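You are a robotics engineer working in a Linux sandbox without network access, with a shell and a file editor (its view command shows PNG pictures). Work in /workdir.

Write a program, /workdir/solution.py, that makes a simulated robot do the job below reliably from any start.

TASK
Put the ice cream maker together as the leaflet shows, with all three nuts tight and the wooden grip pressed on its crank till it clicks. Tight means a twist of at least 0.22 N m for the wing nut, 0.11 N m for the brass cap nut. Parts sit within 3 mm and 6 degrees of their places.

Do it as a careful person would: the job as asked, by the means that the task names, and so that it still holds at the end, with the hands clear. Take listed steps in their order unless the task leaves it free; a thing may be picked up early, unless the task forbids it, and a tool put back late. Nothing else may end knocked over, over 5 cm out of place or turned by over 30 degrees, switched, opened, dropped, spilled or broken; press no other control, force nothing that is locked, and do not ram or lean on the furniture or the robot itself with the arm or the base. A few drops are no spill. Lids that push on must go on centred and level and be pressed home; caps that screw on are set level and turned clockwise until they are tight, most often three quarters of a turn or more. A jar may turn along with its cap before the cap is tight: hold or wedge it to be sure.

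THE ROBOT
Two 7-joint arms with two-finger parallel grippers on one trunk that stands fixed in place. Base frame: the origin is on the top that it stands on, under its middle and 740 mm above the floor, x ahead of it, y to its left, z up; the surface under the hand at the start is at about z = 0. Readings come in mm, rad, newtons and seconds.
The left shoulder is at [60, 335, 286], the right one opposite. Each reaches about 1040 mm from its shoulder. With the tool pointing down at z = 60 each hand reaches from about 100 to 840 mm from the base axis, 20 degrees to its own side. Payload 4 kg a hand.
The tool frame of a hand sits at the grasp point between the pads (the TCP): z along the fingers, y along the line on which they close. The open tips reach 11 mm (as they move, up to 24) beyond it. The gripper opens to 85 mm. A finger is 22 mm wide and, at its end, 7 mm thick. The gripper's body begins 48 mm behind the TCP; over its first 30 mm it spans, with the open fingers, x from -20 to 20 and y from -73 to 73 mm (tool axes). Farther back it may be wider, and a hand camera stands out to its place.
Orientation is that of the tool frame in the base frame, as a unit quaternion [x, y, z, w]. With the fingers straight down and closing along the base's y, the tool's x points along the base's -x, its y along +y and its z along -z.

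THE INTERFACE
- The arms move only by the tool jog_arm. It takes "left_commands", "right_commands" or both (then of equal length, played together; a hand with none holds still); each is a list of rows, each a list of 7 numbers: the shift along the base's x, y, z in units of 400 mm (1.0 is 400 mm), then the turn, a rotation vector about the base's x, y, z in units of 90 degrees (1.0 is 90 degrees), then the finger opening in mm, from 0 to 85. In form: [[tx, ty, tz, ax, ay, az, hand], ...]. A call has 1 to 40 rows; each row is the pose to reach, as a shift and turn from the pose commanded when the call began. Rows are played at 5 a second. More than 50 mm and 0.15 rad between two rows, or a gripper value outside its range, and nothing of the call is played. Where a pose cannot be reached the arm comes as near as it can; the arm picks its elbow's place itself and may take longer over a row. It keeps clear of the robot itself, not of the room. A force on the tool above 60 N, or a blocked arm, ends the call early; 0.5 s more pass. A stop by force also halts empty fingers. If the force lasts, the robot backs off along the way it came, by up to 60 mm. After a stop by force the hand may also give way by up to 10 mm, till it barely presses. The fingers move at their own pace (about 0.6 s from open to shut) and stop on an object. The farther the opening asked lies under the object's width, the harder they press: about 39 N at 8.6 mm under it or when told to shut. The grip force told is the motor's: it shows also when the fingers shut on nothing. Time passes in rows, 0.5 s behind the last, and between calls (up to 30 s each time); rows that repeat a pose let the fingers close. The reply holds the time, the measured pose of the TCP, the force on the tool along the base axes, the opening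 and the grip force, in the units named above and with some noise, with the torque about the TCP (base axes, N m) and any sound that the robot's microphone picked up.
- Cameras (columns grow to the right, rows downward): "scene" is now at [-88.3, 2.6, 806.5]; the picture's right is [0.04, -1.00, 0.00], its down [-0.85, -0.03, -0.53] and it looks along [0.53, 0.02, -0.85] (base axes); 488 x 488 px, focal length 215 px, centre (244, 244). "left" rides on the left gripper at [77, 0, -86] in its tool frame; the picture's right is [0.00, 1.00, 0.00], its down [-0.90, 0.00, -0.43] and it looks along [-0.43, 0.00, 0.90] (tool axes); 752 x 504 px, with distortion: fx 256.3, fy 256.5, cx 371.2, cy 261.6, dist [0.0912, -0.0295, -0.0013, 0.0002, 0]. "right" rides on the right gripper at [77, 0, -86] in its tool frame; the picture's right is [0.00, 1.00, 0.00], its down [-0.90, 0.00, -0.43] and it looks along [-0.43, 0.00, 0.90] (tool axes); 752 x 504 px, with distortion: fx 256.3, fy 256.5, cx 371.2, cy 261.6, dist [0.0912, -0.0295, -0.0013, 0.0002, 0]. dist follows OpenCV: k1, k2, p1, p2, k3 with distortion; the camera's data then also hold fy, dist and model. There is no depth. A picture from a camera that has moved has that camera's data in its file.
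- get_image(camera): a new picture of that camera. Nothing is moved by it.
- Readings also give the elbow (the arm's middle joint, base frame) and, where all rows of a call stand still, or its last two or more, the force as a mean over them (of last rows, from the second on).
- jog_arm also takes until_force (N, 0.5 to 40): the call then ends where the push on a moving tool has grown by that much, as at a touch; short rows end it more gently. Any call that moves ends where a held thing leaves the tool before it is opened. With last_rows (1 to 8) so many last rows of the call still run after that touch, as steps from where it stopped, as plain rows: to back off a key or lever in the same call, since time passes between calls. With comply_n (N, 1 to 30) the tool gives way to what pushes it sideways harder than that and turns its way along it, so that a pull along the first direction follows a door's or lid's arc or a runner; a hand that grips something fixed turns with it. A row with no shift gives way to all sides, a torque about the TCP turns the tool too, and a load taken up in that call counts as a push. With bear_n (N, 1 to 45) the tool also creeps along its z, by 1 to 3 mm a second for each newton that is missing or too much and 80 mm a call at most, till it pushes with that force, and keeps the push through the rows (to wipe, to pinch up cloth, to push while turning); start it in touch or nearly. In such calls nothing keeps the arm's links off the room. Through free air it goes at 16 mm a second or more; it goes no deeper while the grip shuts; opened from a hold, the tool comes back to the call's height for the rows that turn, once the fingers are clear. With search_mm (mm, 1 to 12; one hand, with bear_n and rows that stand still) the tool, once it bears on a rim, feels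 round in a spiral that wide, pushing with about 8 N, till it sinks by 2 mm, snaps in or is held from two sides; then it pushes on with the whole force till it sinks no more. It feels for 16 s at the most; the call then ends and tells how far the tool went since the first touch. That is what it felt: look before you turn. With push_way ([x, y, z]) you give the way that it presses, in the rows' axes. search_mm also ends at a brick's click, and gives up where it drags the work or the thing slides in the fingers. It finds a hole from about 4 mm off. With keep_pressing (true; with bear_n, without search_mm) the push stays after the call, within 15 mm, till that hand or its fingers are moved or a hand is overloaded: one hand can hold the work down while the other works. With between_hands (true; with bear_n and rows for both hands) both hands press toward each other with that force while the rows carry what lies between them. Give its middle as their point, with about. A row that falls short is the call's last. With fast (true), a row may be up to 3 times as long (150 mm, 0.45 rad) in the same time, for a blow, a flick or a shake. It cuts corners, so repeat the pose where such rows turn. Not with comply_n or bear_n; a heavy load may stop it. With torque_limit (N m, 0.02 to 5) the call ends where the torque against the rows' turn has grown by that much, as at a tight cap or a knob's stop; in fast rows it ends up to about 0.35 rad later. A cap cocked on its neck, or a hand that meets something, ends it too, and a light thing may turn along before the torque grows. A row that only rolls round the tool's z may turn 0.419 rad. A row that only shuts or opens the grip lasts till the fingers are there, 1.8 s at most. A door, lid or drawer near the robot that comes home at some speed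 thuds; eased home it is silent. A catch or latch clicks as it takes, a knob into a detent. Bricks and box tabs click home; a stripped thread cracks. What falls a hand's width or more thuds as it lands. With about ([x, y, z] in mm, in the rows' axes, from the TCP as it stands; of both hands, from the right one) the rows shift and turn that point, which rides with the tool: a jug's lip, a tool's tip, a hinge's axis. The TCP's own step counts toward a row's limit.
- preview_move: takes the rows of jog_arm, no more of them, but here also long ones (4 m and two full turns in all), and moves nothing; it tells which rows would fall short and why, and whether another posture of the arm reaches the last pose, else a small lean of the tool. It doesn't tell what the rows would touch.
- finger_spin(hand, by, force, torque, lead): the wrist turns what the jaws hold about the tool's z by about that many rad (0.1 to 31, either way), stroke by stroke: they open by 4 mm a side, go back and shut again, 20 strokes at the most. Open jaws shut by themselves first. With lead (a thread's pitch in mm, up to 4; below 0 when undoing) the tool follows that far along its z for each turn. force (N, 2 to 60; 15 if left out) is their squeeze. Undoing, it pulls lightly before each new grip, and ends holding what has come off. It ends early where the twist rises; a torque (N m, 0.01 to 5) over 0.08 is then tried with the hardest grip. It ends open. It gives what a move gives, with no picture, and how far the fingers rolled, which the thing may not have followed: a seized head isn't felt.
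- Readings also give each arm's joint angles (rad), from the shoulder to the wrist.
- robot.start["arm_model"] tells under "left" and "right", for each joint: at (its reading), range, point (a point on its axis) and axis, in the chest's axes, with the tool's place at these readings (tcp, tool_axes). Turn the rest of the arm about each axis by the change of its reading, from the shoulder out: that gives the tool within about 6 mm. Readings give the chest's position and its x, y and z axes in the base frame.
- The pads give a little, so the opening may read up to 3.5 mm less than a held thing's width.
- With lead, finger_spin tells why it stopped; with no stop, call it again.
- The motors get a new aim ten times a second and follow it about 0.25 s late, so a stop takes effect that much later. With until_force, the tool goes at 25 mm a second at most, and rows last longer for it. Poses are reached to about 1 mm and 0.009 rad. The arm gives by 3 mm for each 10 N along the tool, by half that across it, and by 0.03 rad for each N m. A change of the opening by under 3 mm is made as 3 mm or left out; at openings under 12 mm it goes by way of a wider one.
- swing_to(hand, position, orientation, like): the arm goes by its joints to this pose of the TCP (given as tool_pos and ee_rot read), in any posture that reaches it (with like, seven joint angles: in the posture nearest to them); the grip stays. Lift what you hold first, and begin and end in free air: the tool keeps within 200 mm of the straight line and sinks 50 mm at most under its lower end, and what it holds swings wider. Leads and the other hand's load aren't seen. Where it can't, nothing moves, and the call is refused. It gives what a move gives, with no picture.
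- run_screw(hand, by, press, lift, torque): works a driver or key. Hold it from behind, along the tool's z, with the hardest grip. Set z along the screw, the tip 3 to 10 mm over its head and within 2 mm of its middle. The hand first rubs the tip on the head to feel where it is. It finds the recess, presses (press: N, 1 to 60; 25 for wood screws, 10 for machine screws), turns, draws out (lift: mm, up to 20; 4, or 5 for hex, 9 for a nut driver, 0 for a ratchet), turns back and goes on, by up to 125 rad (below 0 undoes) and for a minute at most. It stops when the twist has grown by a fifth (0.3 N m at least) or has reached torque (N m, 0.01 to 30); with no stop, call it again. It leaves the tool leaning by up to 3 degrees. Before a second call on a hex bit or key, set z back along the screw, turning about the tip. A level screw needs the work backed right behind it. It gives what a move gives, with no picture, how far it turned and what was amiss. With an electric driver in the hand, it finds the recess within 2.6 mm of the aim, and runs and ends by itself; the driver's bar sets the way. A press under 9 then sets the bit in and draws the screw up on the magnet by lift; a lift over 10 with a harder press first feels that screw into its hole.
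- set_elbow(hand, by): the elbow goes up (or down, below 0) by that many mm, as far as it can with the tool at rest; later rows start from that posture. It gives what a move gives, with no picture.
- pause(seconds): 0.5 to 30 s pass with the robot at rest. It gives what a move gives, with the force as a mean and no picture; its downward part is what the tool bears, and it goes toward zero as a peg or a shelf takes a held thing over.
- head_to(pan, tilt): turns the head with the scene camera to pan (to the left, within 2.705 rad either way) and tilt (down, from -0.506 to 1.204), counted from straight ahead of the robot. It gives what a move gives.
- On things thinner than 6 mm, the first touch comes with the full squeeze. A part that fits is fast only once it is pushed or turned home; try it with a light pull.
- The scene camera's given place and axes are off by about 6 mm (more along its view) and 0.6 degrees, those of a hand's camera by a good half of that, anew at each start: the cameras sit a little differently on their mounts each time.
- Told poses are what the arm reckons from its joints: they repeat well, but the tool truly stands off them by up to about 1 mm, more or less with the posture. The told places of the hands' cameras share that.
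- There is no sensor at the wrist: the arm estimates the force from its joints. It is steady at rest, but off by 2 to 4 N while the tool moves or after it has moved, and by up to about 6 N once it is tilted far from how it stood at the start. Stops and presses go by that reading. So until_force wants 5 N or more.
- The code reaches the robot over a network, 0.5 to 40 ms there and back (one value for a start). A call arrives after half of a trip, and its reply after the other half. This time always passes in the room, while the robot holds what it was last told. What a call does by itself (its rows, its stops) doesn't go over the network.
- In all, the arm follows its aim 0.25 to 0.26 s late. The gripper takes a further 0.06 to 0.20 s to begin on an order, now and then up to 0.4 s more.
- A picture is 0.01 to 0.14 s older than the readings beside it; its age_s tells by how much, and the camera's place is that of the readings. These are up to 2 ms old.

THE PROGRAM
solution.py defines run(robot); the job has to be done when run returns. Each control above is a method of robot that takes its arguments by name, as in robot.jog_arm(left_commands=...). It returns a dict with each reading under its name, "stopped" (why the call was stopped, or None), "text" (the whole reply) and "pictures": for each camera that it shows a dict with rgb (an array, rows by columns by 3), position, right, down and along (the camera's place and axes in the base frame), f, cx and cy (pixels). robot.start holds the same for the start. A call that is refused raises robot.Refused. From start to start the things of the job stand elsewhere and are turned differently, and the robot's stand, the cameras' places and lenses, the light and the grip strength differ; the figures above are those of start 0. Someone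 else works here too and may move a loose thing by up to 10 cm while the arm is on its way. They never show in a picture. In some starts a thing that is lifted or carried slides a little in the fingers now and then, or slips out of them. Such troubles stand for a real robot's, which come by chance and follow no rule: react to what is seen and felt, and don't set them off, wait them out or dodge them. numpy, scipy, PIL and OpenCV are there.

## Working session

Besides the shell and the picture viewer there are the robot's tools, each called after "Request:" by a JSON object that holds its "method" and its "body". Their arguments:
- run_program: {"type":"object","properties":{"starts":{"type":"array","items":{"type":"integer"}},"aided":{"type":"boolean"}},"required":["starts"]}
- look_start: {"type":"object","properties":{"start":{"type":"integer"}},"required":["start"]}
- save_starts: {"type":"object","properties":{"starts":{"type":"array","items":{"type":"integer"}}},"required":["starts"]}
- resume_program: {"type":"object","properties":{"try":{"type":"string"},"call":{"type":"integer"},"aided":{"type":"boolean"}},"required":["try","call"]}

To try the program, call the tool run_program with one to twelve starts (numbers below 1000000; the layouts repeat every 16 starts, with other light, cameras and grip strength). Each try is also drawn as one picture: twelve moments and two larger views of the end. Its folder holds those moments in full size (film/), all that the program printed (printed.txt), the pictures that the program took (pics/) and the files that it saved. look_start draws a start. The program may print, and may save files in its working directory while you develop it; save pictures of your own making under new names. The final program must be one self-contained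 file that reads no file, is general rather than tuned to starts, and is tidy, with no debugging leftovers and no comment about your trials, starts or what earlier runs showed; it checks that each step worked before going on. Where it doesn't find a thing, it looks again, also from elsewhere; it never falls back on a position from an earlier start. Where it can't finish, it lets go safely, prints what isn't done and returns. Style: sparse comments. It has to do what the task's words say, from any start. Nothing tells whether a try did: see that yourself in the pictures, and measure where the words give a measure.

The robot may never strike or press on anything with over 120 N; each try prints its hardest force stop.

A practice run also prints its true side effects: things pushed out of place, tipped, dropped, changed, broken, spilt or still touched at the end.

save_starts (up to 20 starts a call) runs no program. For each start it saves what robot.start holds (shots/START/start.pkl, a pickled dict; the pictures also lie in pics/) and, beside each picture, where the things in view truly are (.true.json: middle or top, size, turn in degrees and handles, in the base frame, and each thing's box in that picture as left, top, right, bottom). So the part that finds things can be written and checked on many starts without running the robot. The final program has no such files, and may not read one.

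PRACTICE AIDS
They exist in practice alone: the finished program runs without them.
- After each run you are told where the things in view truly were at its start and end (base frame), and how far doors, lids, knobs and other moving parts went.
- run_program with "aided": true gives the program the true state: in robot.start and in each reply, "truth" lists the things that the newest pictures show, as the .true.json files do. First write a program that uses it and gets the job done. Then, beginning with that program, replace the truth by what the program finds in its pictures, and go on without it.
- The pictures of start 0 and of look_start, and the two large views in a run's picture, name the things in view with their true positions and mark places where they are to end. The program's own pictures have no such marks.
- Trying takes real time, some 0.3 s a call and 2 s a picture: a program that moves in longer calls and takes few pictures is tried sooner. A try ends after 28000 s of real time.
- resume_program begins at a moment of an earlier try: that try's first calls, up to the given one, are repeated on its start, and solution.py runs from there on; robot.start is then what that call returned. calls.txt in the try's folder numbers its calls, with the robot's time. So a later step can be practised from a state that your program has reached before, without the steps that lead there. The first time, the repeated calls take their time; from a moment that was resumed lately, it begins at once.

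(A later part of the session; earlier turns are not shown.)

View /tmp/m.png

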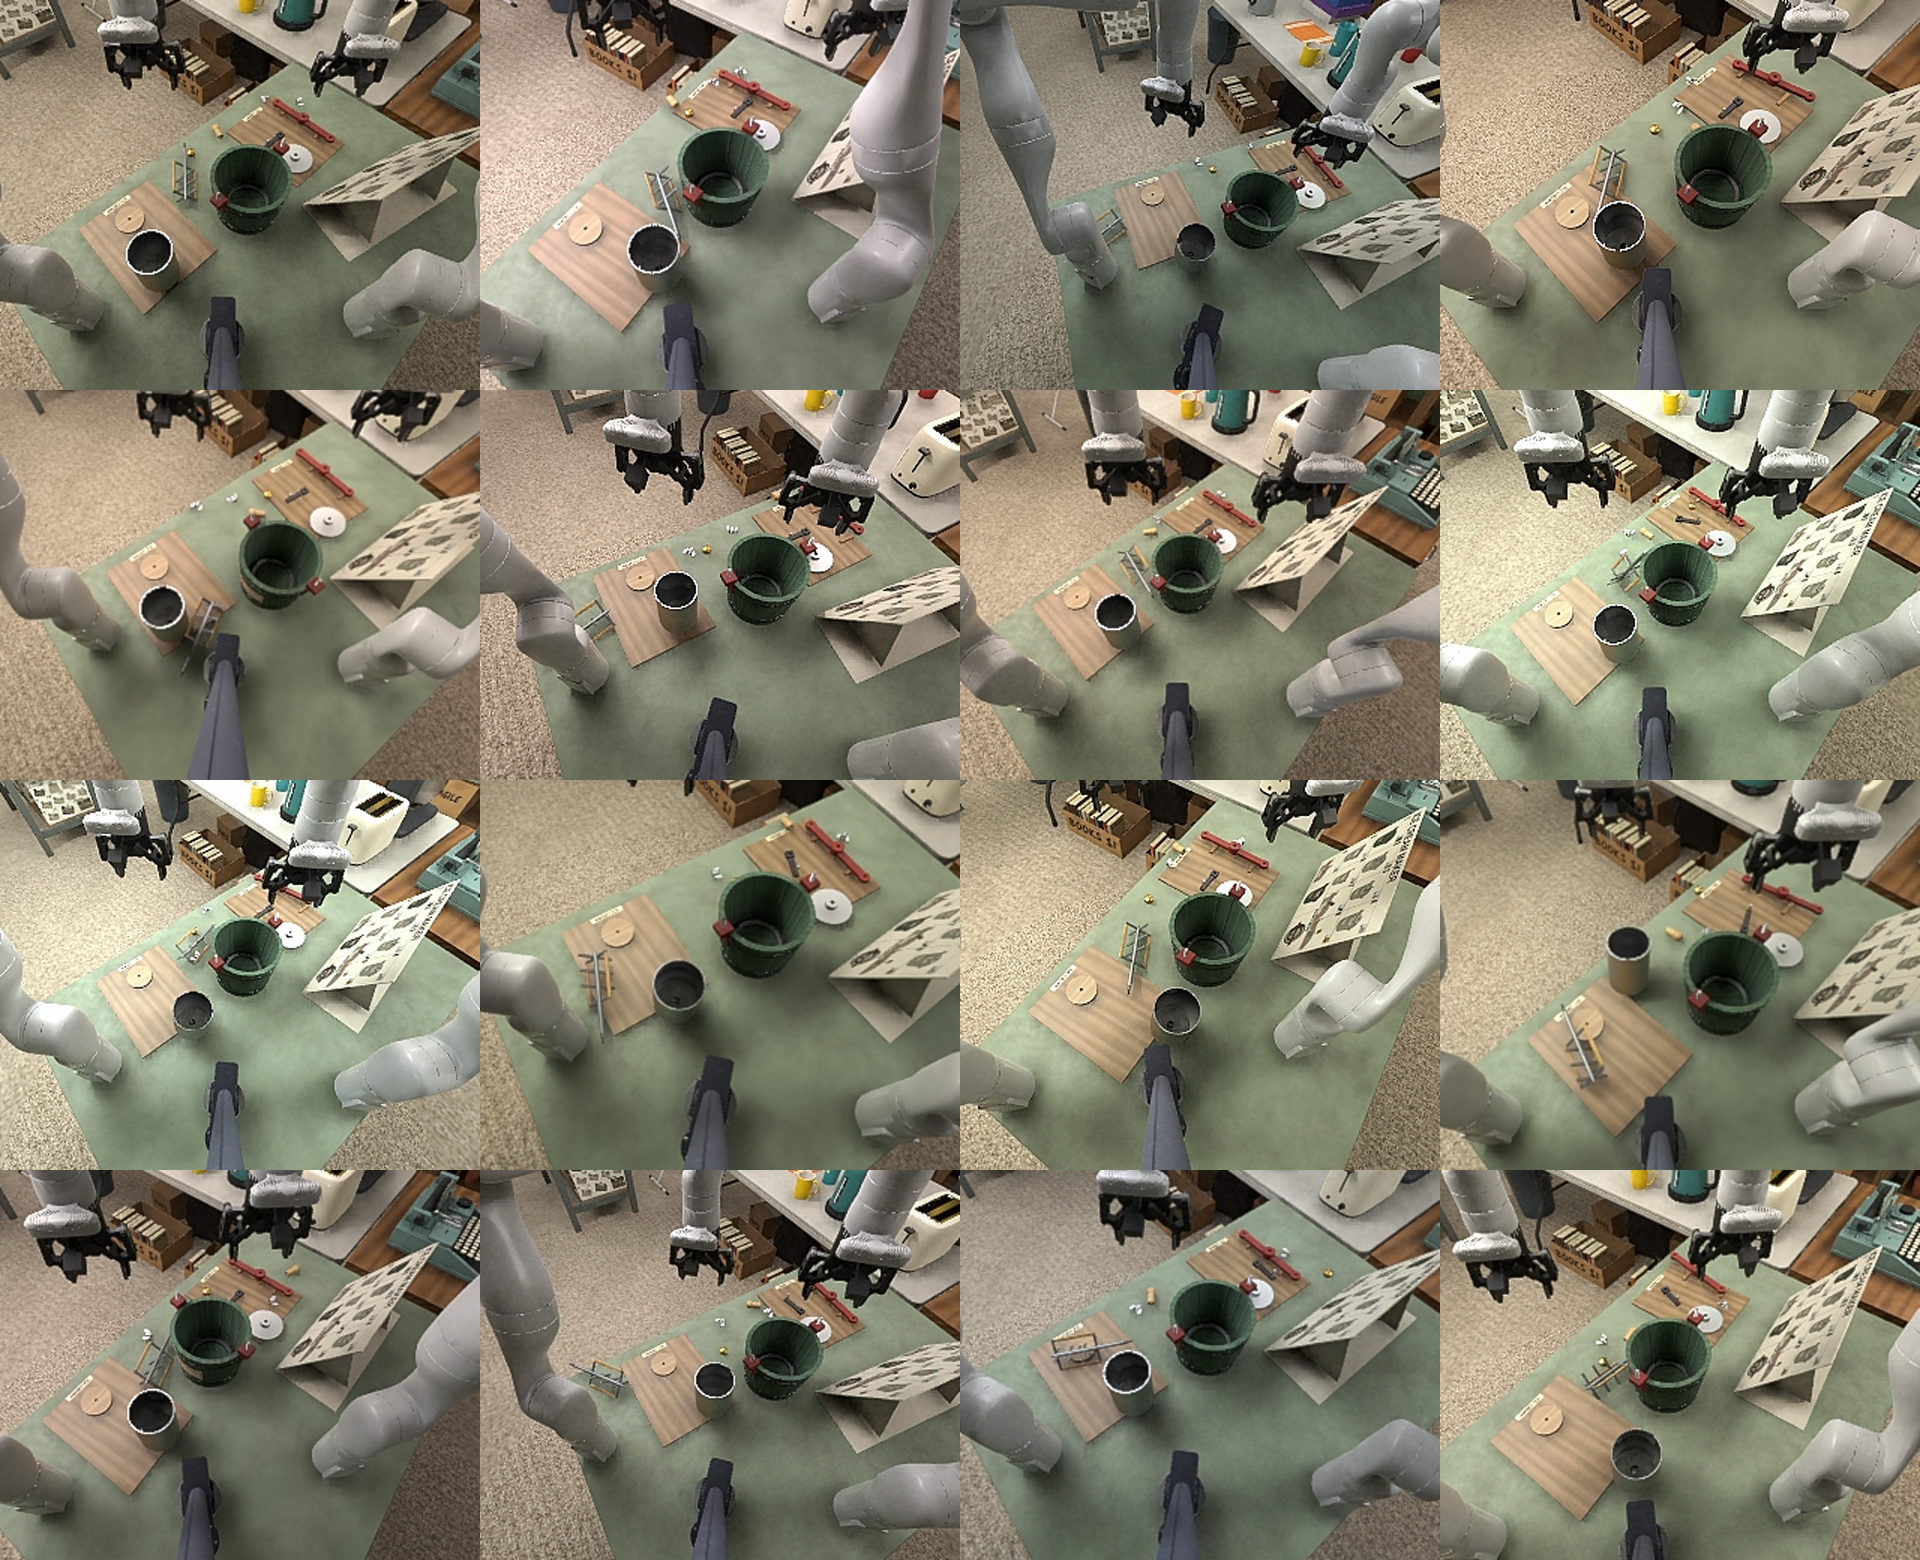

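```bash
mkdir -p /workdir/dev && cd /workdir && cat > dev/base.py <<'EOF'
import numpy as np, cv2, pickle
from scipy.spatial.transform import Rotation as Rot

def unit(v):
    v = np.asarray(v, float)
    return v / np.linalg.norm(v)

def down(yaw):
    return Rot.from_euler('z', yaw).as_matrix() @ np.diag([-1., 1, -1])

CAM_P = np.array([77., 0, -86])
CAM_R = np.array([[0, 1, 0], [-0.9035, 0, -0.4287], [-0.4287, 0, 0.9035]]).T

def look_pose(target, along, dist, downish):
    a = unit(along); d = unit(np.asarray(downish, float) - a * np.dot(downish, a)); r = np.cross(d, a)
    Rc = np.stack([r, d, a], 1)
    R = Rc @ CAM_R.T
    return np.asarray(target) - a * dist - R @ CAM_P, R

class Bot:
    def __init__(s, robot):
        s.r = robot; s.last = robot.start; s.w = {h: 85. for h in ('left', 'right')}; s.n = 0; s.log = []
    def pose(s, h):
        return np.array(s.last[h + '_tool_pos']), Rot.from_quat(s.last[h + '_ee_rot']).as_matrix()
    def move(s, h, p, R=None, w=None, step=45, rstep=0.14, **kw):
        p0, R0 = s.pose(h)
        R = R0 if R is None else R
        if w is not None: s.w[h] = w
        rv = Rot.from_matrix(R @ R0.T).as_rotvec(); d = np.asarray(p) - p0
        n = int(max(1, np.ceil(np.linalg.norm(d) / step), np.ceil(np.linalg.norm(rv) / rstep)))
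        rows = [[*(d * k / n / 400), *(rv * k / n / (np.pi / 2)), s.w[h]] for k in range(1, n + 1)]
        rows.append(rows[-1])
        s.last = s.r.jog_arm(**{h + '_commands': rows}, **kw)
        return s.last
    def swing(s, h, p, R, like=None):
        kw = {} if like is None else {'like': list(like)}
        s.last = s.r.swing_to(hand=h, position=list(map(float, p)), orientation=list(Rot.from_matrix(R).as_quat()), **kw)
        return s.last
    def pic(s, h, name=None):
        o = s.r.get_image(camera=h)
        p = o['pictures'][h]
        if name:
            pickle.dump({'pic': p, 'truth': o.get('truth'), 'read': {k: v for k, v in s.last.items() if k not in ('pictures',)}}, open(name + '.pkl', 'wb'))
            cv2.imwrite(name + '.png', p['rgb'][..., ::-1])
        return p
EOF
cat dev/base.py > solution.py; cat >> solution.py <<'EOF'

def run(robot):
    b = Bot(robot)
    print([t['name'] for t in robot.start['truth']], robot.start['truth'][0])
    L = np.array([384, -449, 133.]); n = np.array([np.cos(np.radians(32)), np.sin(np.radians(32)), 0]); u = np.array([n[1], -n[0], 0])
    nn = unit(n + [0, 0, 0.6])
    o = b.move('left', [300, 350, 400]); print(o['text']); print(o.keys(), o['pictures'].keys())
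    for i, (a, z, d) in enumerate([(0, 0, 260), (110, 50, 160), (-110, 50, 160), (110, -50, 160), (-110, -50, 160), (0,0,160)]):
        t = L + a * u + z * unit(np.array([0,0,1]) - 0.6*n)
        p, R = look_pose(t, -nn, d, nn*0 + [0, 0, -1])
        print(p)
        try:
            o = b.swing('right', p, R)
            print(o['text'])
            b.pic('right', 'leaf%d' % i)
        except robot.Refused as e:
            print('refused', e)
EOF
python3 -c "
import sys; sys.path.insert(0,'dev')
from base import *
L = np.array([384, -449, 133.]); n = np.array([np.cos(np.radians(32)), np.sin(np.radians(32)), 0]); u = np.array([n[1], -n[0], 0])
nn = unit(n + [0, 0, 0.6])
for i, (a, z, d) in enumerate([(0, 0, 260), (110, 50, 160), (-110, 50, 160), (110, -50, 160), (-110, -50, 160), (0,0,160)]):
    t = L + a * u + z * unit(np.array([0,0,1]) - 0.6*n)
    p, R = look_pose(t, -nn, d, nn*0 + [0, 0, -1]); print(p, R[:,2])
"
```

```text
[ 506.83046125 -372.24700928  181.76747487] [-0.84407006 -0.52743351 -0.0972397 ]
[ 470.58619871 -524.6045625   173.19254561] [-0.84407006 -0.52743351 -0.0972397 ]
[ 354.00396058 -338.03398134  173.19254561] [-0.84407006 -0.52743351 -0.0972397 ]
[ 514.2179133  -497.34044128   87.44325304] [-0.84407006 -0.52743351 -0.0972397 ]
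[ 397.63567517 -310.76986013   87.44325304] [-0.84407006 -0.52743351 -0.0972397 ]
[ 434.11093694 -417.68721131  130.31789933] [-0.84407006 -0.52743351 -0.0972397 ]
```

```bash
cd /workdir; cat dev/base.py > solution.py; cat >> solution.py <<'EOF'

def run(robot):
    b = Bot(robot)
    print(robot.start['truth'][0])
    L = np.array([384, -449, 133.]); n = np.array([np.cos(np.radians(32)), np.sin(np.radians(32)), 0]); u = np.array([n[1], -n[0], 0])
    nn = unit(n + [0, 0, 0.8])
    o = b.move('left', [300, 350, 400]); print(o['text']); print(o.keys(), o['pictures'].keys())
    for i, (a, z, d) in enumerate([(0, 30, 260), (110, 70, 150), (0,70,150), (-110, 70, 150), (-110, -20, 170), (0,-20,170), (110, -20, 170)]):
        t = L + a * u + z * unit(np.array([0,0,1]) - 0.6*n)
        p, R = look_pose(t, -nn, d, [0, 0, 1])
        print(p)
        try:
            if i == 0: o = b.swing('right', p + [0,0,80], R)
            o = b.move('right', p, R)
            print(o['text'])
            b.pic('right', 'leaf%d' % i)
        except robot.Refused as e:
            print('refused', e)
EOF
```

```text
(no output)
```

Request:
{"method": "run_program", "body": {"starts": [0], "aided": true}}

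```text
start 0: the program ran to its end; ended at 17 s after 16 calls; force stops 0; side effects: none; picture: runs/002_start0/film.png
truly, at the start (base frame, mm): ice cream pail middle [346.0, -64.0, 104.0], turned 135.0 degrees; cream can middle [153.0, 159.0, 81.0], turned 58.0 degrees; dasher middle [450.0, 117.0, 32.0], turned 95.0 degrees; can lid middle [511.0, -214.0, 21.0], turned 135.0 degrees; cross frame middle [664.0, -254.0, 29.0], turned -135.0 degrees; crank arm middle [582.0, -155.0, 26.0], turned 135.0 degrees; wing nut middle [779.0, -137.0, 9.0], turned -24.0 degrees; wing nut middle [764.0, -258.0, 8.0], turned 5.0 degrees; brass cap nut middle [533.0, 106.0, 10.0], turned -73.0 degrees; crank grip middle [621.0, 25.0, 12.0], turned 113.0 degrees; ice cream maker leaflet middle [384.0, -449.0, 133.0], turned 122.0 degrees; ice cream parts board middle [603.0, -193.0, 9.0], turned 135.0 degrees; ice cream parts board middle [241.0, 205.0, 9.0], turned 134.0 degrees
truly, at the end (base frame, mm): ice cream pail middle [346.0, -64.0, 104.0], turned 135.0 degrees; cream can middle [153.0, 159.0, 81.0], turned 58.0 degrees; dasher middle [450.0, 117.0, 32.0], turned 95.0 degrees; can lid middle [511.0, -214.0, 21.0], turned 135.0 degrees; cross frame middle [664.0, -254.0, 29.0], turned -135.0 degrees; crank arm middle [582.0, -155.0, 26.0], turned 135.0 degrees; wing nut middle [764.0, -258.0, 8.0], turned 5.0 degrees; brass cap nut middle [533.0, 106.0, 10.0], turned -73.0 degrees; crank grip middle [621.0, 25.0, 12.0], turned 113.0 degrees; ice cream maker leaflet middle [380.0, -451.0, 133.0], turned 121.0 degrees; ice cream parts board middle [603.0, -193.0, 9.0], turned 135.0 degrees; ice cream parts board middle [241.0, 205.0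, 9.0], turned 134.0 degrees
8]
[ 356.37309915 -336.55357926  178.42317383]
time: 14.7
left_tool_pos: [300.0, 349.9, 399.5]
left_ee_rot: [0.0, 1.0, 0.0, 0.0]
left_wrist_force: [0.5, -1.4, 1.0]
left_moment: [0.23, 0.06, -0.02]
left_width: 85.2
left_grasp_force: 0.1
left_joint angles: [0.562, -0.222, 0.483, 1.731, 0.103, 1.607, 3.058]
left_elbow: [-13.1, 383.1, 696.8]
right_tool_pos: [356.7, -336.2, 178.2]
right_ee_rot: [0.937, 0.267, -0.217, 0.063]
right_wrist_force: [-0.1, 0.1, -1.2]
right_moment: [-0.17, 0.0, 0.14]
right_width: 85.2
right_grasp_force: 0.1
right_joint angles: [0.651, 0.513, 0.707, 1.868, -0.072, 1.257, 0.644]
right_elbow: [231.1, -207.9, 650.0]
right joints allow a turn about the tool's z of: [4.887, -3.84]
chest position: [-0.0, 0.1, 285.8]
chest axes: [[1.0, 0.0, 0.0], [0.0, 1.0, 0.0], [0.0, 0.0, 1.0]]
head pan, tilt: [0.037, 1.018]
[ 414.66421822 -429.83886983  178.42317383]
time: 16.0
left_tool_pos: [300.1, 349.6, 399.6]
left_ee_rot: [0.0, 1.0, 0.0, 0.0]
left_wrist_force: [0.5, -1.4, 1.0]
left_moment: [0.25, 0.06, -0.01]
left_width: 85.2
left_grasp_force: 0.1
left_joint angles: [0.562, -0.222, 0.483, 1.73, 0.103, 1.607, 3.056]
left_elbow: [-12.0, 382.9, 696.9]
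right_tool_pos: [415.3, -430.7, 178.7]
right_ee_rot: [0.938, 0.267, -0.214, 0.06]
right_wrist_force: [0.2, 0.7, -1.2]
right_moment: [-0.24, 0.14, 0.22]
right_width: 85.2
right_grasp_force: 0.1
right_joint angles: [0.398, 0.623, 0.728, 1.684, -0.072, 1.279, 0.878]
right_elbow: [292.1, -240.0, 625.1]
right joints allow a turn about the tool's z of: [4.887, -3.316]
chest position: [-0.0, 0.1, 285.8]
chest axes: [[1.0, 0.0, 0.0], [0.0, 1.0, 0.0], [0.0, 0.0, 1.0]]
head pan, tilt: [0.037, 1.018]
[ 472.95533728 -523.12416041  178.42317383]
time: 17.4
left_tool_pos: [300.1, 349.6, 399.6]
left_ee_rot: [0.0, 1.0, 0.0, 0.0]
left_wrist_force: [0.5, -1.5, 1.1]
left_moment: [0.25, 0.05, -0.01]
left_width: 85.2
left_grasp_force: 0.0
left_joint angles: [0.562, -0.222, 0.483, 1.73, 0.103, 1.607, 3.056]
left_elbow: [-12.0, 382.9, 696.9]
right_tool_pos: [472.5, -522.9, 178.5]
right_ee_rot: [0.936, 0.272, -0.215, 0.061]
right_wrist_force: [-1.4, 1.7, -1.5]
right_moment: [-0.23, -0.26, 0.41]
right_width: 85.2
right_grasp_force: 0.0
right_joint angles: [0.164, 0.763, 0.716, 1.415, -0.094, 1.358, 1.054]
right_elbow: [351.0, -289.1, 587.0]
right joints allow a turn about the tool's z of: [4.887, -2.967]
chest position: [-0.0, 0.1, 285.8]
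chest axes: [[1.0, 0.0, 0.0], [0.0, 1.0, 0.0], [0.0, 0.0, 1.0]]
head pan, tilt: [0.037, 1.018]
```

```bash
cd /workdir/runs/002_start0; ls . pics film; cat calls.txt | head -30; head -30 printed.txt
```

```text
.:
calls.txt
film
film.png
leaf0.pkl
leaf0.png
leaf1.pkl
leaf1.png
leaf2.pkl
leaf2.png
leaf3.pkl
leaf3.png
leaf4.pkl
leaf4.png
leaf5.pkl
leaf5.png
leaf6.pkl
leaf6.png
pics
printed.txt
solution.py

film:
00_0s.png
01_0s.png
02_8s.png
03_8s.png
04_8s.png
05_8s.png
06_14s.png
07_14s.png
08_14s.png
09_14s.png
10_17s.png
11_17s.png

pics:
000_left.json
000_left.png
000_right.json
000_right.png
000_scene.json
000_scene.png
005_right.json
005_right.png
007_right.json
007_right.png
009_right.json
009_right.png
012_right.json
012_right.png
014_right.json
014_right.png
016_right.json
016_right.png
018_right.json
018_right.png
1 2.6 s jog_arm
2 8.3 s swing_to
3 9.4 s jog_arm
4 9.4 s get_image
5 10.9 s jog_arm
6 10.9 s get_image
7 12.3 s jog_arm
8 12.3 s get_image
9 13.6 s jog_arm
10 13.6 s get_image
11 14.7 s jog_arm
12 14.7 s get_image
13 16.0 s jog_arm
14 16.0 s get_image
15 17.4 s jog_arm
16 17.4 s get_image
{'name': 'ice cream pail', 'centre': [346.0, -64.0, 104.0], 'size': [248.0, 200.0, 207.0], 'yaw': 135.0, 'tilt': 0, 'foot_top_z': [0.0, 207.0]}
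time: 2.6
left_tool_pos: [299.7, 349.9, 399.6]
left_ee_rot: [0.0, 1.0, 0.0, 0.0]
left_wrist_force: [0.6, -1.6, 2.2]
left_moment: [0.28, 0.06, -0.02]
left_width: 85.2
left_grasp_force: 0.1
left_joint angles: [0.564, -0.223, 0.485, 1.731, 0.103, 1.607, 3.058]
left_elbow: [-13.1, 383.1, 696.9]
right_tool_pos: [481.5, -252.6, 306.2]
right_ee_rot: [0.001, 1.0, 0.0, 0.0]
right_wrist_force: [-0.2, -0.2, 0.1]
right_moment: [0.01, 0.0, -0.01]
right_width: 85.2
right_grasp_force: 0.1
right_joint angles: [-0.41, 0.424, -0.885, 1.485, 0.33, 1.388, 2.648]
right_elbow: [212.0, -404.0, 671.0]
left joints allow a turn about the tool's z of: [0.0, -6.283]
chest position: [-0.0, 0.1, 285.8]
chest axes: [[1.0, 0.0, 0.0], [0.0, 1.0, 0.0], [0.0, 0.0, 1.0]]
head pan, tilt: [0.037, 1.018]
dict_keys(['stopped', 'text', 'time', 'left_tool_pos', 'left_ee_rot', 'left_wrist_force', 'left_moment', 'left_width', 'left_grasp_force', 'left_joint angles', 'left_elbow', 'right_tool_pos', 'right_ee_rot', 'right_wrist_force', 'right_moment', 'right_width', 'right_grasp_force', 'right_joint angles', 'right_elbow', "left joints allow a turn about the tool's z of", 'chest position', 'chest axes', 'head pan, tilt', 'truth', 'pictures']) dict_keys([])
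[ 452.44764857 -406.2291622   277.52037439]
time: 9.4
left_tool_pos: [300.0, 349.7, 399.6]
left_ee_rot: [0.0, 1.0, 0.0, 0.0]
left_wrist_force: [0.6, -1.6, 2.1]
left_moment: [0.29, 0.07, -0.02]
left_width: 85.2
```

View /workdir/runs/002_start0/leaf0.png

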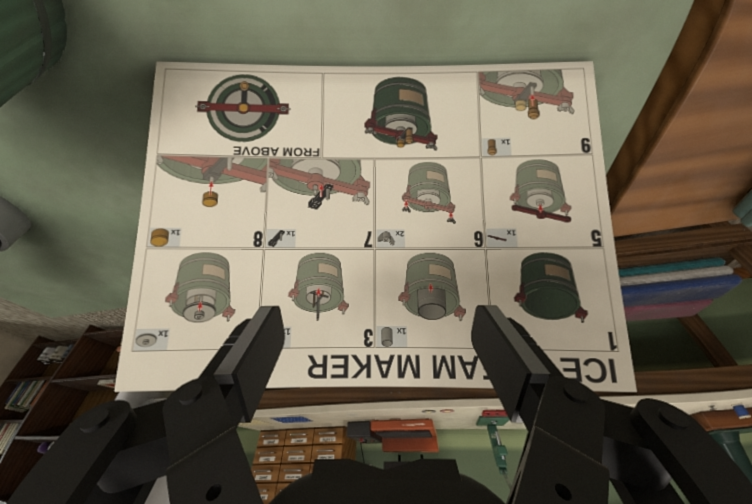

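```bash
cd /workdir/runs/002_start0; python3 -c "
import cv2,numpy as np
ims=[cv2.rotate(cv2.imread(f'leaf{i}.png'),cv2.ROTATE_180) for i in range(1,7)]
ims=[cv2.resize(i[130:,100:650],None,fx=1.7,fy=1.7,interpolation=cv2.INTER_CUBIC) for i in ims]
cv2.imwrite('/tmp/m.png',np.vstack([np.hstack([ims[0],ims[2]]),np.hstack([ims[5],ims[3]])]))
"
```

```text
(no output)
```

View /tmp/m.png

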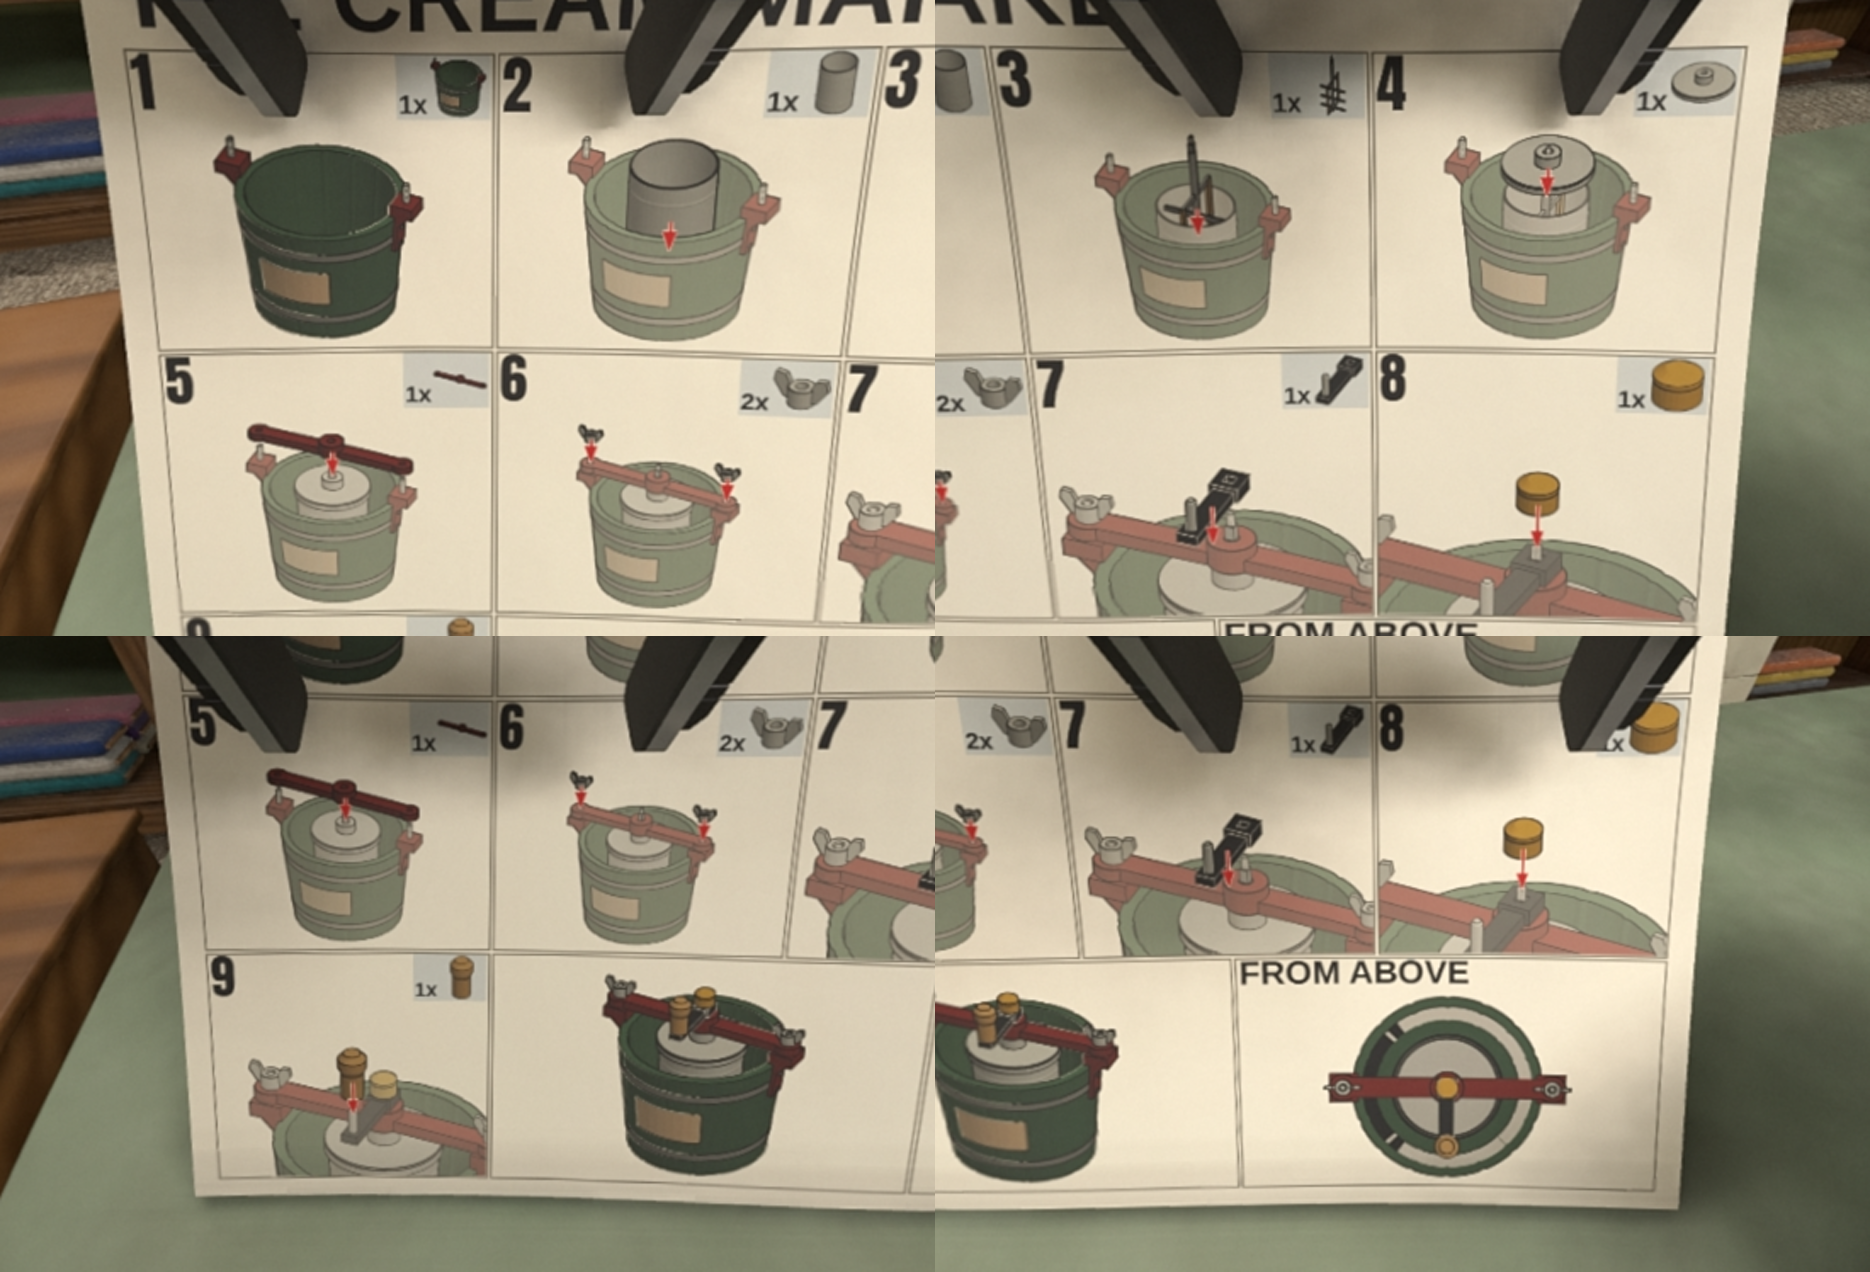

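```bash
cd /workdir; cat dev/base.py > solution.py; cat >> solution.py <<'EOF'

def run(robot):
    b = Bot(robot)
    T = {}
    for t in robot.start['truth']: T.setdefault(t['name'], t)
    def views(h, name, c, specs, safe=330):
        for i, (az, el, d) in enumerate(specs):
            az, el = np.radians([az, el])
            a = np.array([np.cos(az)*np.cos(el), np.sin(az)*np.cos(el), -np.sin(el)])
            dn = np.array([np.cos(az)*np.sin(el), np.sin(az)*np.sin(el), np.cos(el)])
            p, R = look_pose(c, a, d, dn)
            try:
                q = b.pose(h)[0]
                b.move(h, [q[0], q[1], max(safe, q[2])])
                b.swing(h, [p[0], p[1], max(safe, p[2])], R)
                o = b.move(h, p, R, until_force=None) if False else b.move(h, p, R)
                print(name, i, np.round(p), o[h+'_tool_pos'], o['stopped'])
                b.pic(h, '%s%d' % (name, i))
            except robot.Refused as e:
                print('refused', name, i, e)
    b.move('left', [300, 350, 400])
    views('right', 'lid', [511,-214,25], [(45, 90, 130), (45, 50, 170)])
    views('right', 'crank', [582,-155,25], [(45, 90, 130), (45, 45, 170), (-45, 60, 140)])
    views('right', 'frame', [664,-254,29], [(-45, 90, 160), (-45, 45, 180)])
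    views('right', 'wingA', [764,-258,8], [(-45, 90, 120), (90, 50, 160), (-90, 50, 160)])
    views('right', 'wingB', [779,-137,8], [(0, 90, 120), (60, 50, 160), (-120, 50, 160)])
    views('right', 'pail', [346,-64,150], [(45, 90, 200), (45, 55, 230)])
    views('right', 'stud', [425,-143,190], [(45, 50, 160), (45, 90, 130)])
    b.move('right', [450, -250, 420]); 
    views('left', 'grip', [621,25,12], [(23, 90, 120), (-157, 50, 160), (23, 50, 160)])
    views('left', 'cap', [533,106,10], [(0, 90, 130), (-90, 50, 170)])
    views('left', 'dash', [450,117,32], [(-90, 90, 170), (-90, 50, 200), (180, 50, 230)])
    views('left', 'dashtop', [535,125,32], [(-90, 90, 115), (-90, 50, 150)])
    views('left', 'can', [153,159,140], [(0, 90, 160), (-135, 50, 220)])
EOF
```

```text
(no output)
```

Request:
{"method": "run_program", "body": {"starts": [0], "aided": true}}

```text
start 0: the program ran to its end; ended at 181 s after 96 calls; force stops 0; side effects: none; picture: runs/003_start0/film.png
truly, at the start (base frame, mm): ice cream pail middle [346.0, -64.0, 104.0], turned 135.0 degrees; cream can middle [153.0, 159.0, 81.0], turned 58.0 degrees; dasher middle [450.0, 117.0, 32.0], turned 95.0 degrees; can lid middle [511.0, -214.0, 21.0], turned 135.0 degrees; cross frame middle [664.0, -254.0, 29.0], turned -135.0 degrees; crank arm middle [582.0, -155.0, 26.0], turned 135.0 degrees; wing nut middle [779.0, -137.0, 9.0], turned -24.0 degrees; wing nut middle [764.0, -258.0, 8.0], turned 5.0 degrees; brass cap nut middle [533.0, 106.0, 10.0], turned -73.0 degrees; crank grip middle [621.0, 25.0, 12.0], turned 113.0 degrees; ice cream maker leaflet middle [384.0, -449.0, 133.0], turned 122.0 degrees; ice cream parts board middle [603.0, -193.0, 9.0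], turned 135.0 degrees; ice cream parts board middle [241.0, 205.0, 9.0], turned 134.0 degrees
truly, at the end (base frame, mm): ice cream pail middle [346.0, -64.0, 104.0], turned 135.0 degrees; cream can middle [153.0, 159.0, 81.0], turned 58.0 degrees; dasher middle [450.0, 117.0, 32.0], turned 95.0 degrees; can lid middle [511.0, -214.0, 21.0], turned 135.0 degrees; cross frame middle [664.0, -254.0, 29.0], turned -135.0 degrees; crank arm middle [582.0, -155.0, 26.0], turned 135.0 degrees; wing nut middle [779.0, -137.0, 9.0], turned -24.0 degrees; brass cap nut middle [533.0, 106.0, 10.0], turned -73.0 degrees; crank grip middle [621.0, 25.0, 12.0], turned 113.0 degrees; ice cream parts board middle [241.0, 205.0, 9.0], turned 134.0 degrees; ice cream maker leaflet middle [384.0, -449.0, 133.0], turned 122.0 degrees; ice cream parts board middle [603.0, -193.0, 9.0], turned 135.0 degrees
truly, parts that move: toaster browning dial turns from 0 (shut) to 250 (open) degrees: 100 at the start, 100 to 100 on the way, 100 at the end; toaster cancel button slides from 0 (shut) to 2 (open) mm: -0 at the start, -0 to -0 on the way, -0 at the end
lid 0 [ 534. -191.   44.] [533.8, -190.7, 43.5] None
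lid 1 [ 502. -223.   91.] [501.5, -223.6, 90.7] None
refused crank 0 it found no way there; nothing moved
crank 1 [ 569. -168.   90.] [567.7, -168.5, 89.3] None
crank 2 [ 592. -165.   67.] [592.1, -164.8, 66.9] None
refused frame 0 it found no way there; nothing moved
frame 1 [ 646. -236.  101.] [644.9, -234.8, 100.9] None
refused wingA 0 it found no way there; nothing moved
refused wingA 1 it found no way there; nothing moved
refused wingA 2 it found no way there; nothing moved
refused wingB 0 it found no way there; nothing moved
refused wingB 1 it found no way there; nothing moved
refused wingB 2 it found no way there; nothing moved
pail 0 [369. -41. 239.] [369.5, -40.9, 239.1] None
pail 1 [317. -93. 266.] [316.1, -93.9, 265.7] None
stud 0 [ 420. -148.  249.] [420.2, -147.7, 249.2] None
stud 1 [ 448. -120.  209.] [447.3, -119.4, 208.6] None
refused grip 0 it found no way there; nothing moved
refused grip 1 it found no way there; nothing moved
grip 2 [615.  22.  71.] [614.9, 23.1, 70.8] None
refused cap 0 it found no way there; nothing moved
cap 1 [533. 119.  76.] [532.2, 119.5, 75.2] None
dash 0 [450.  84.  91.] [449.8, 84.7, 91.3] None
dash 1 [450. 149. 121.] [450.4, 149.2, 120.4] None
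dash 2 [502. 117. 144.] [501.0, 117.6, 144.5] None
dashtop 0 [535.  92.  36.] [533.7, 93.0, 36.2] None
dashtop 1 [535. 125.  83.] [535.1, 125.5, 82.8] None
can 0 [186. 159. 189.] [185.2, 158.5, 190.3] None
can 1 [185. 191. 245.] [184.2, 191.3, 244.0] None
```

```bash
cd /workdir; cat > dev/mont.py <<'EOF'
import sys, cv2, numpy as np
def mont(files, crop=None, s=1.0, cols=3, out='/tmp/m.png'):
    ims=[]
    for f in files:
        i=cv2.imread(f) if isinstance(f,str) else f
        if crop: i=i[crop[1]:crop[3],crop[0]:crop[2]]
        i=cv2.resize(i,None,fx=s,fy=s,interpolation=cv2.INTER_CUBIC if s>1 else cv2.INTER_AREA)
        if isinstance(f,str): cv2.putText(i,f.split('/')[-1][:-4],(4,16),0,0.55,(0,255,255),1)
        ims.append(i)
    H=max(i.shape[0] for i in ims); W=max(i.shape[1] for i in ims)
    ims=[np.pad(i,((0,H-i.shape[0]),(0,W-i.shape[1]),(0,0))) for i in ims]
    while len(ims)%cols: ims.append(ims[0]*0)
    cv2.imwrite(out,np.vstack([np.hstack(ims[r:r+cols]) for r in range(0,len(ims),cols)]))
if __name__=='__main__':
    crop=None if sys.argv[1]=='-' else list(map(int,sys.argv[1].split(',')))
    mont(sys.argv[4:],crop,float(sys.argv[2]),int(sys.argv[3]))
EOF
cd runs/003_start0; python3 ../../dev/mont.py 226,130,526,380 2 3 lid0.png lid1.png crank1.png crank2.png grip2.png cap1.png dashtop0.png dashtop1.png stud0.png
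```

```text
(no output)
```

View /tmp/m.png

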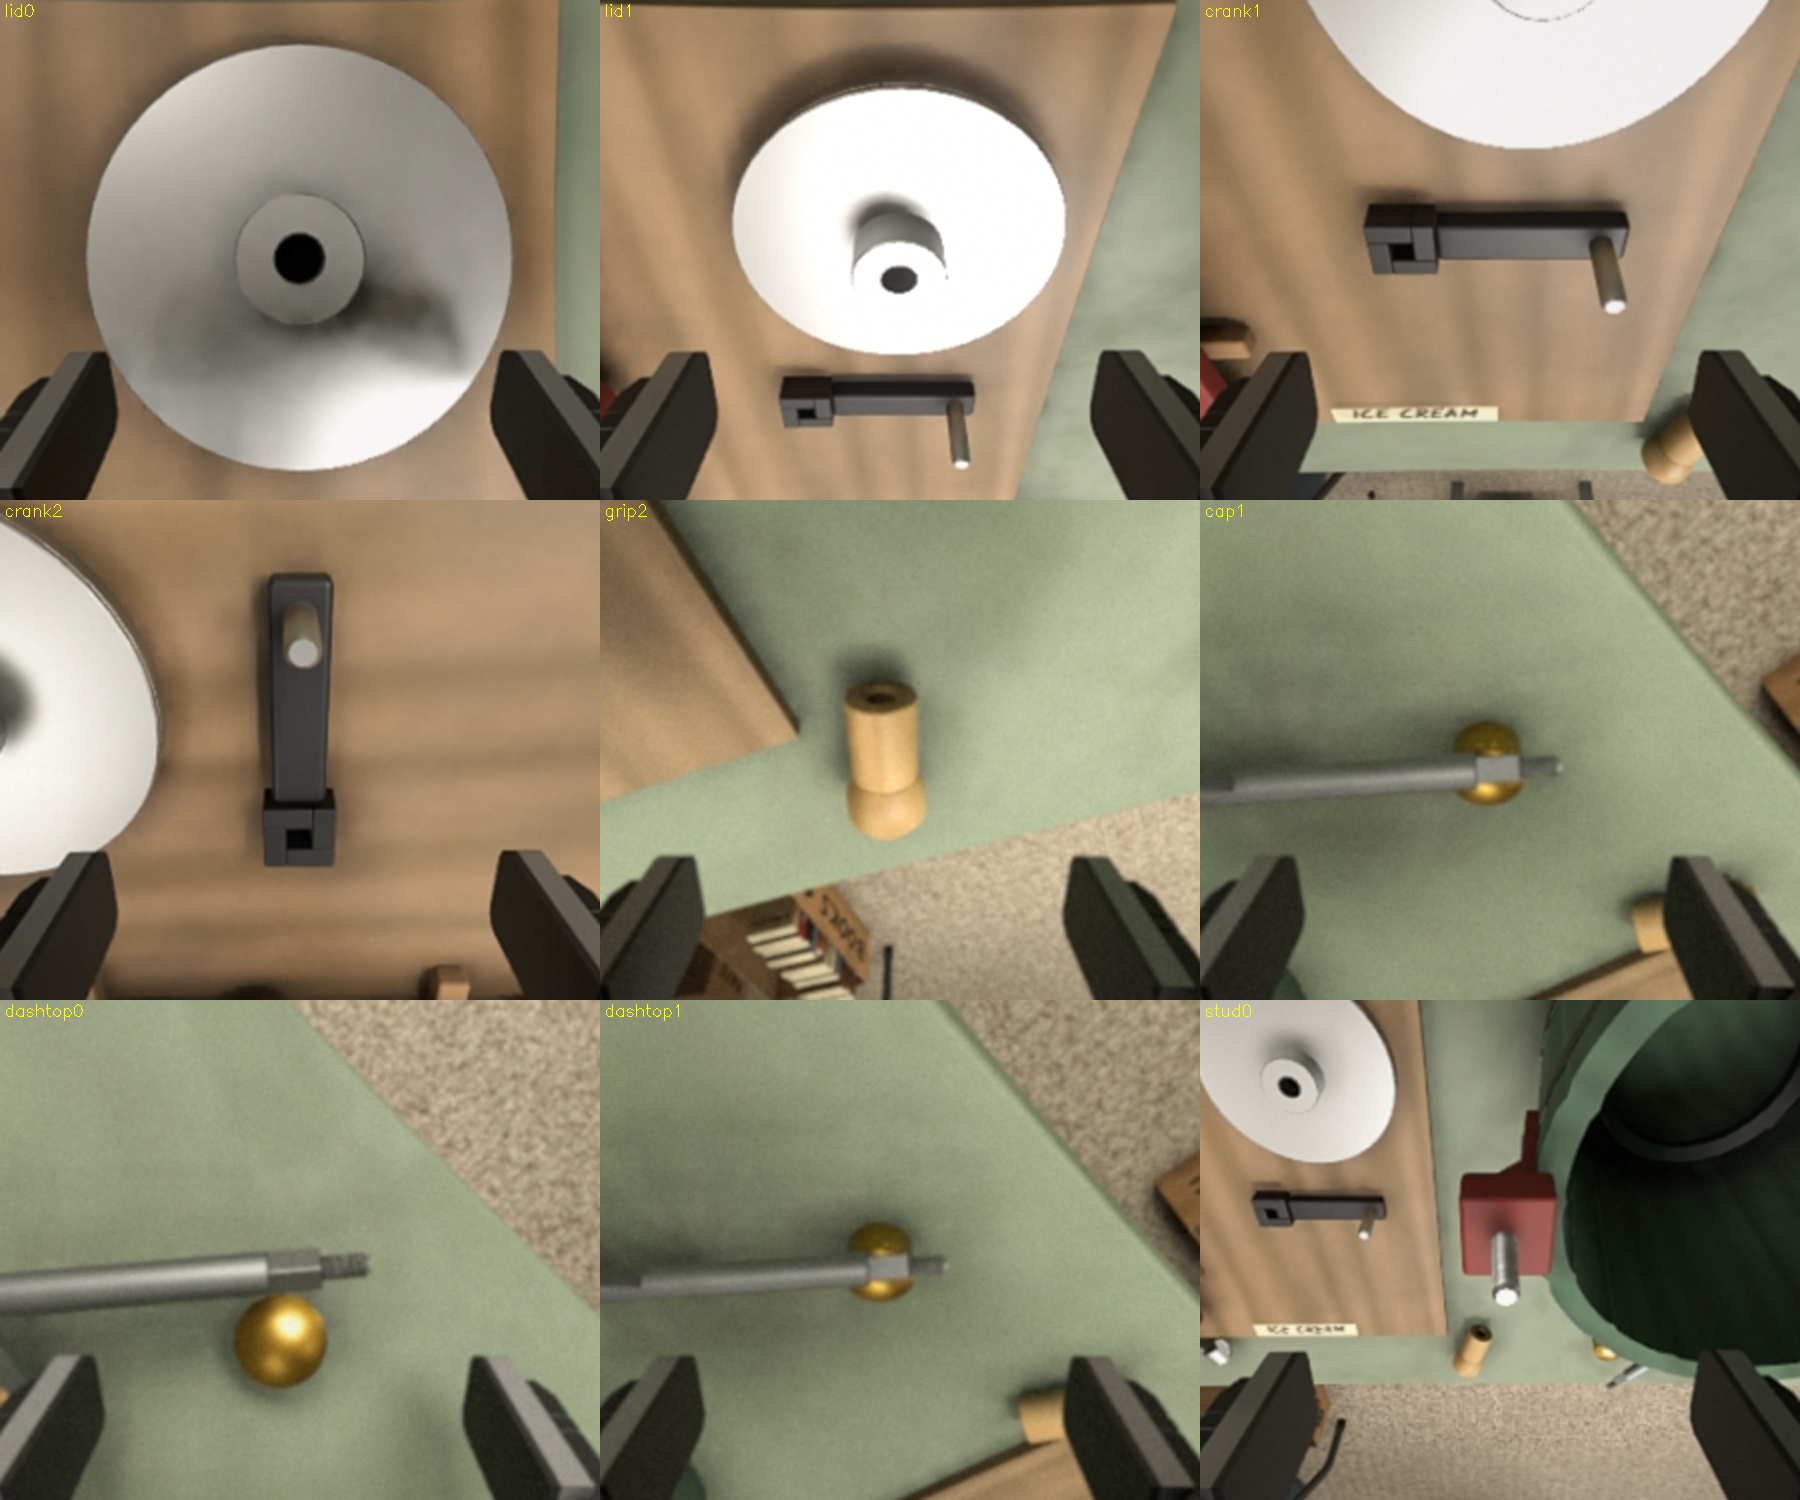

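```bash
cd /workdir/runs/003_start0; python3 ../../dev/mont.py 60,20,690,440 1.25 2 frame1.png pail0.png dash0.png dash1.png dash2.png can0.png
```

```text
(no output)
```

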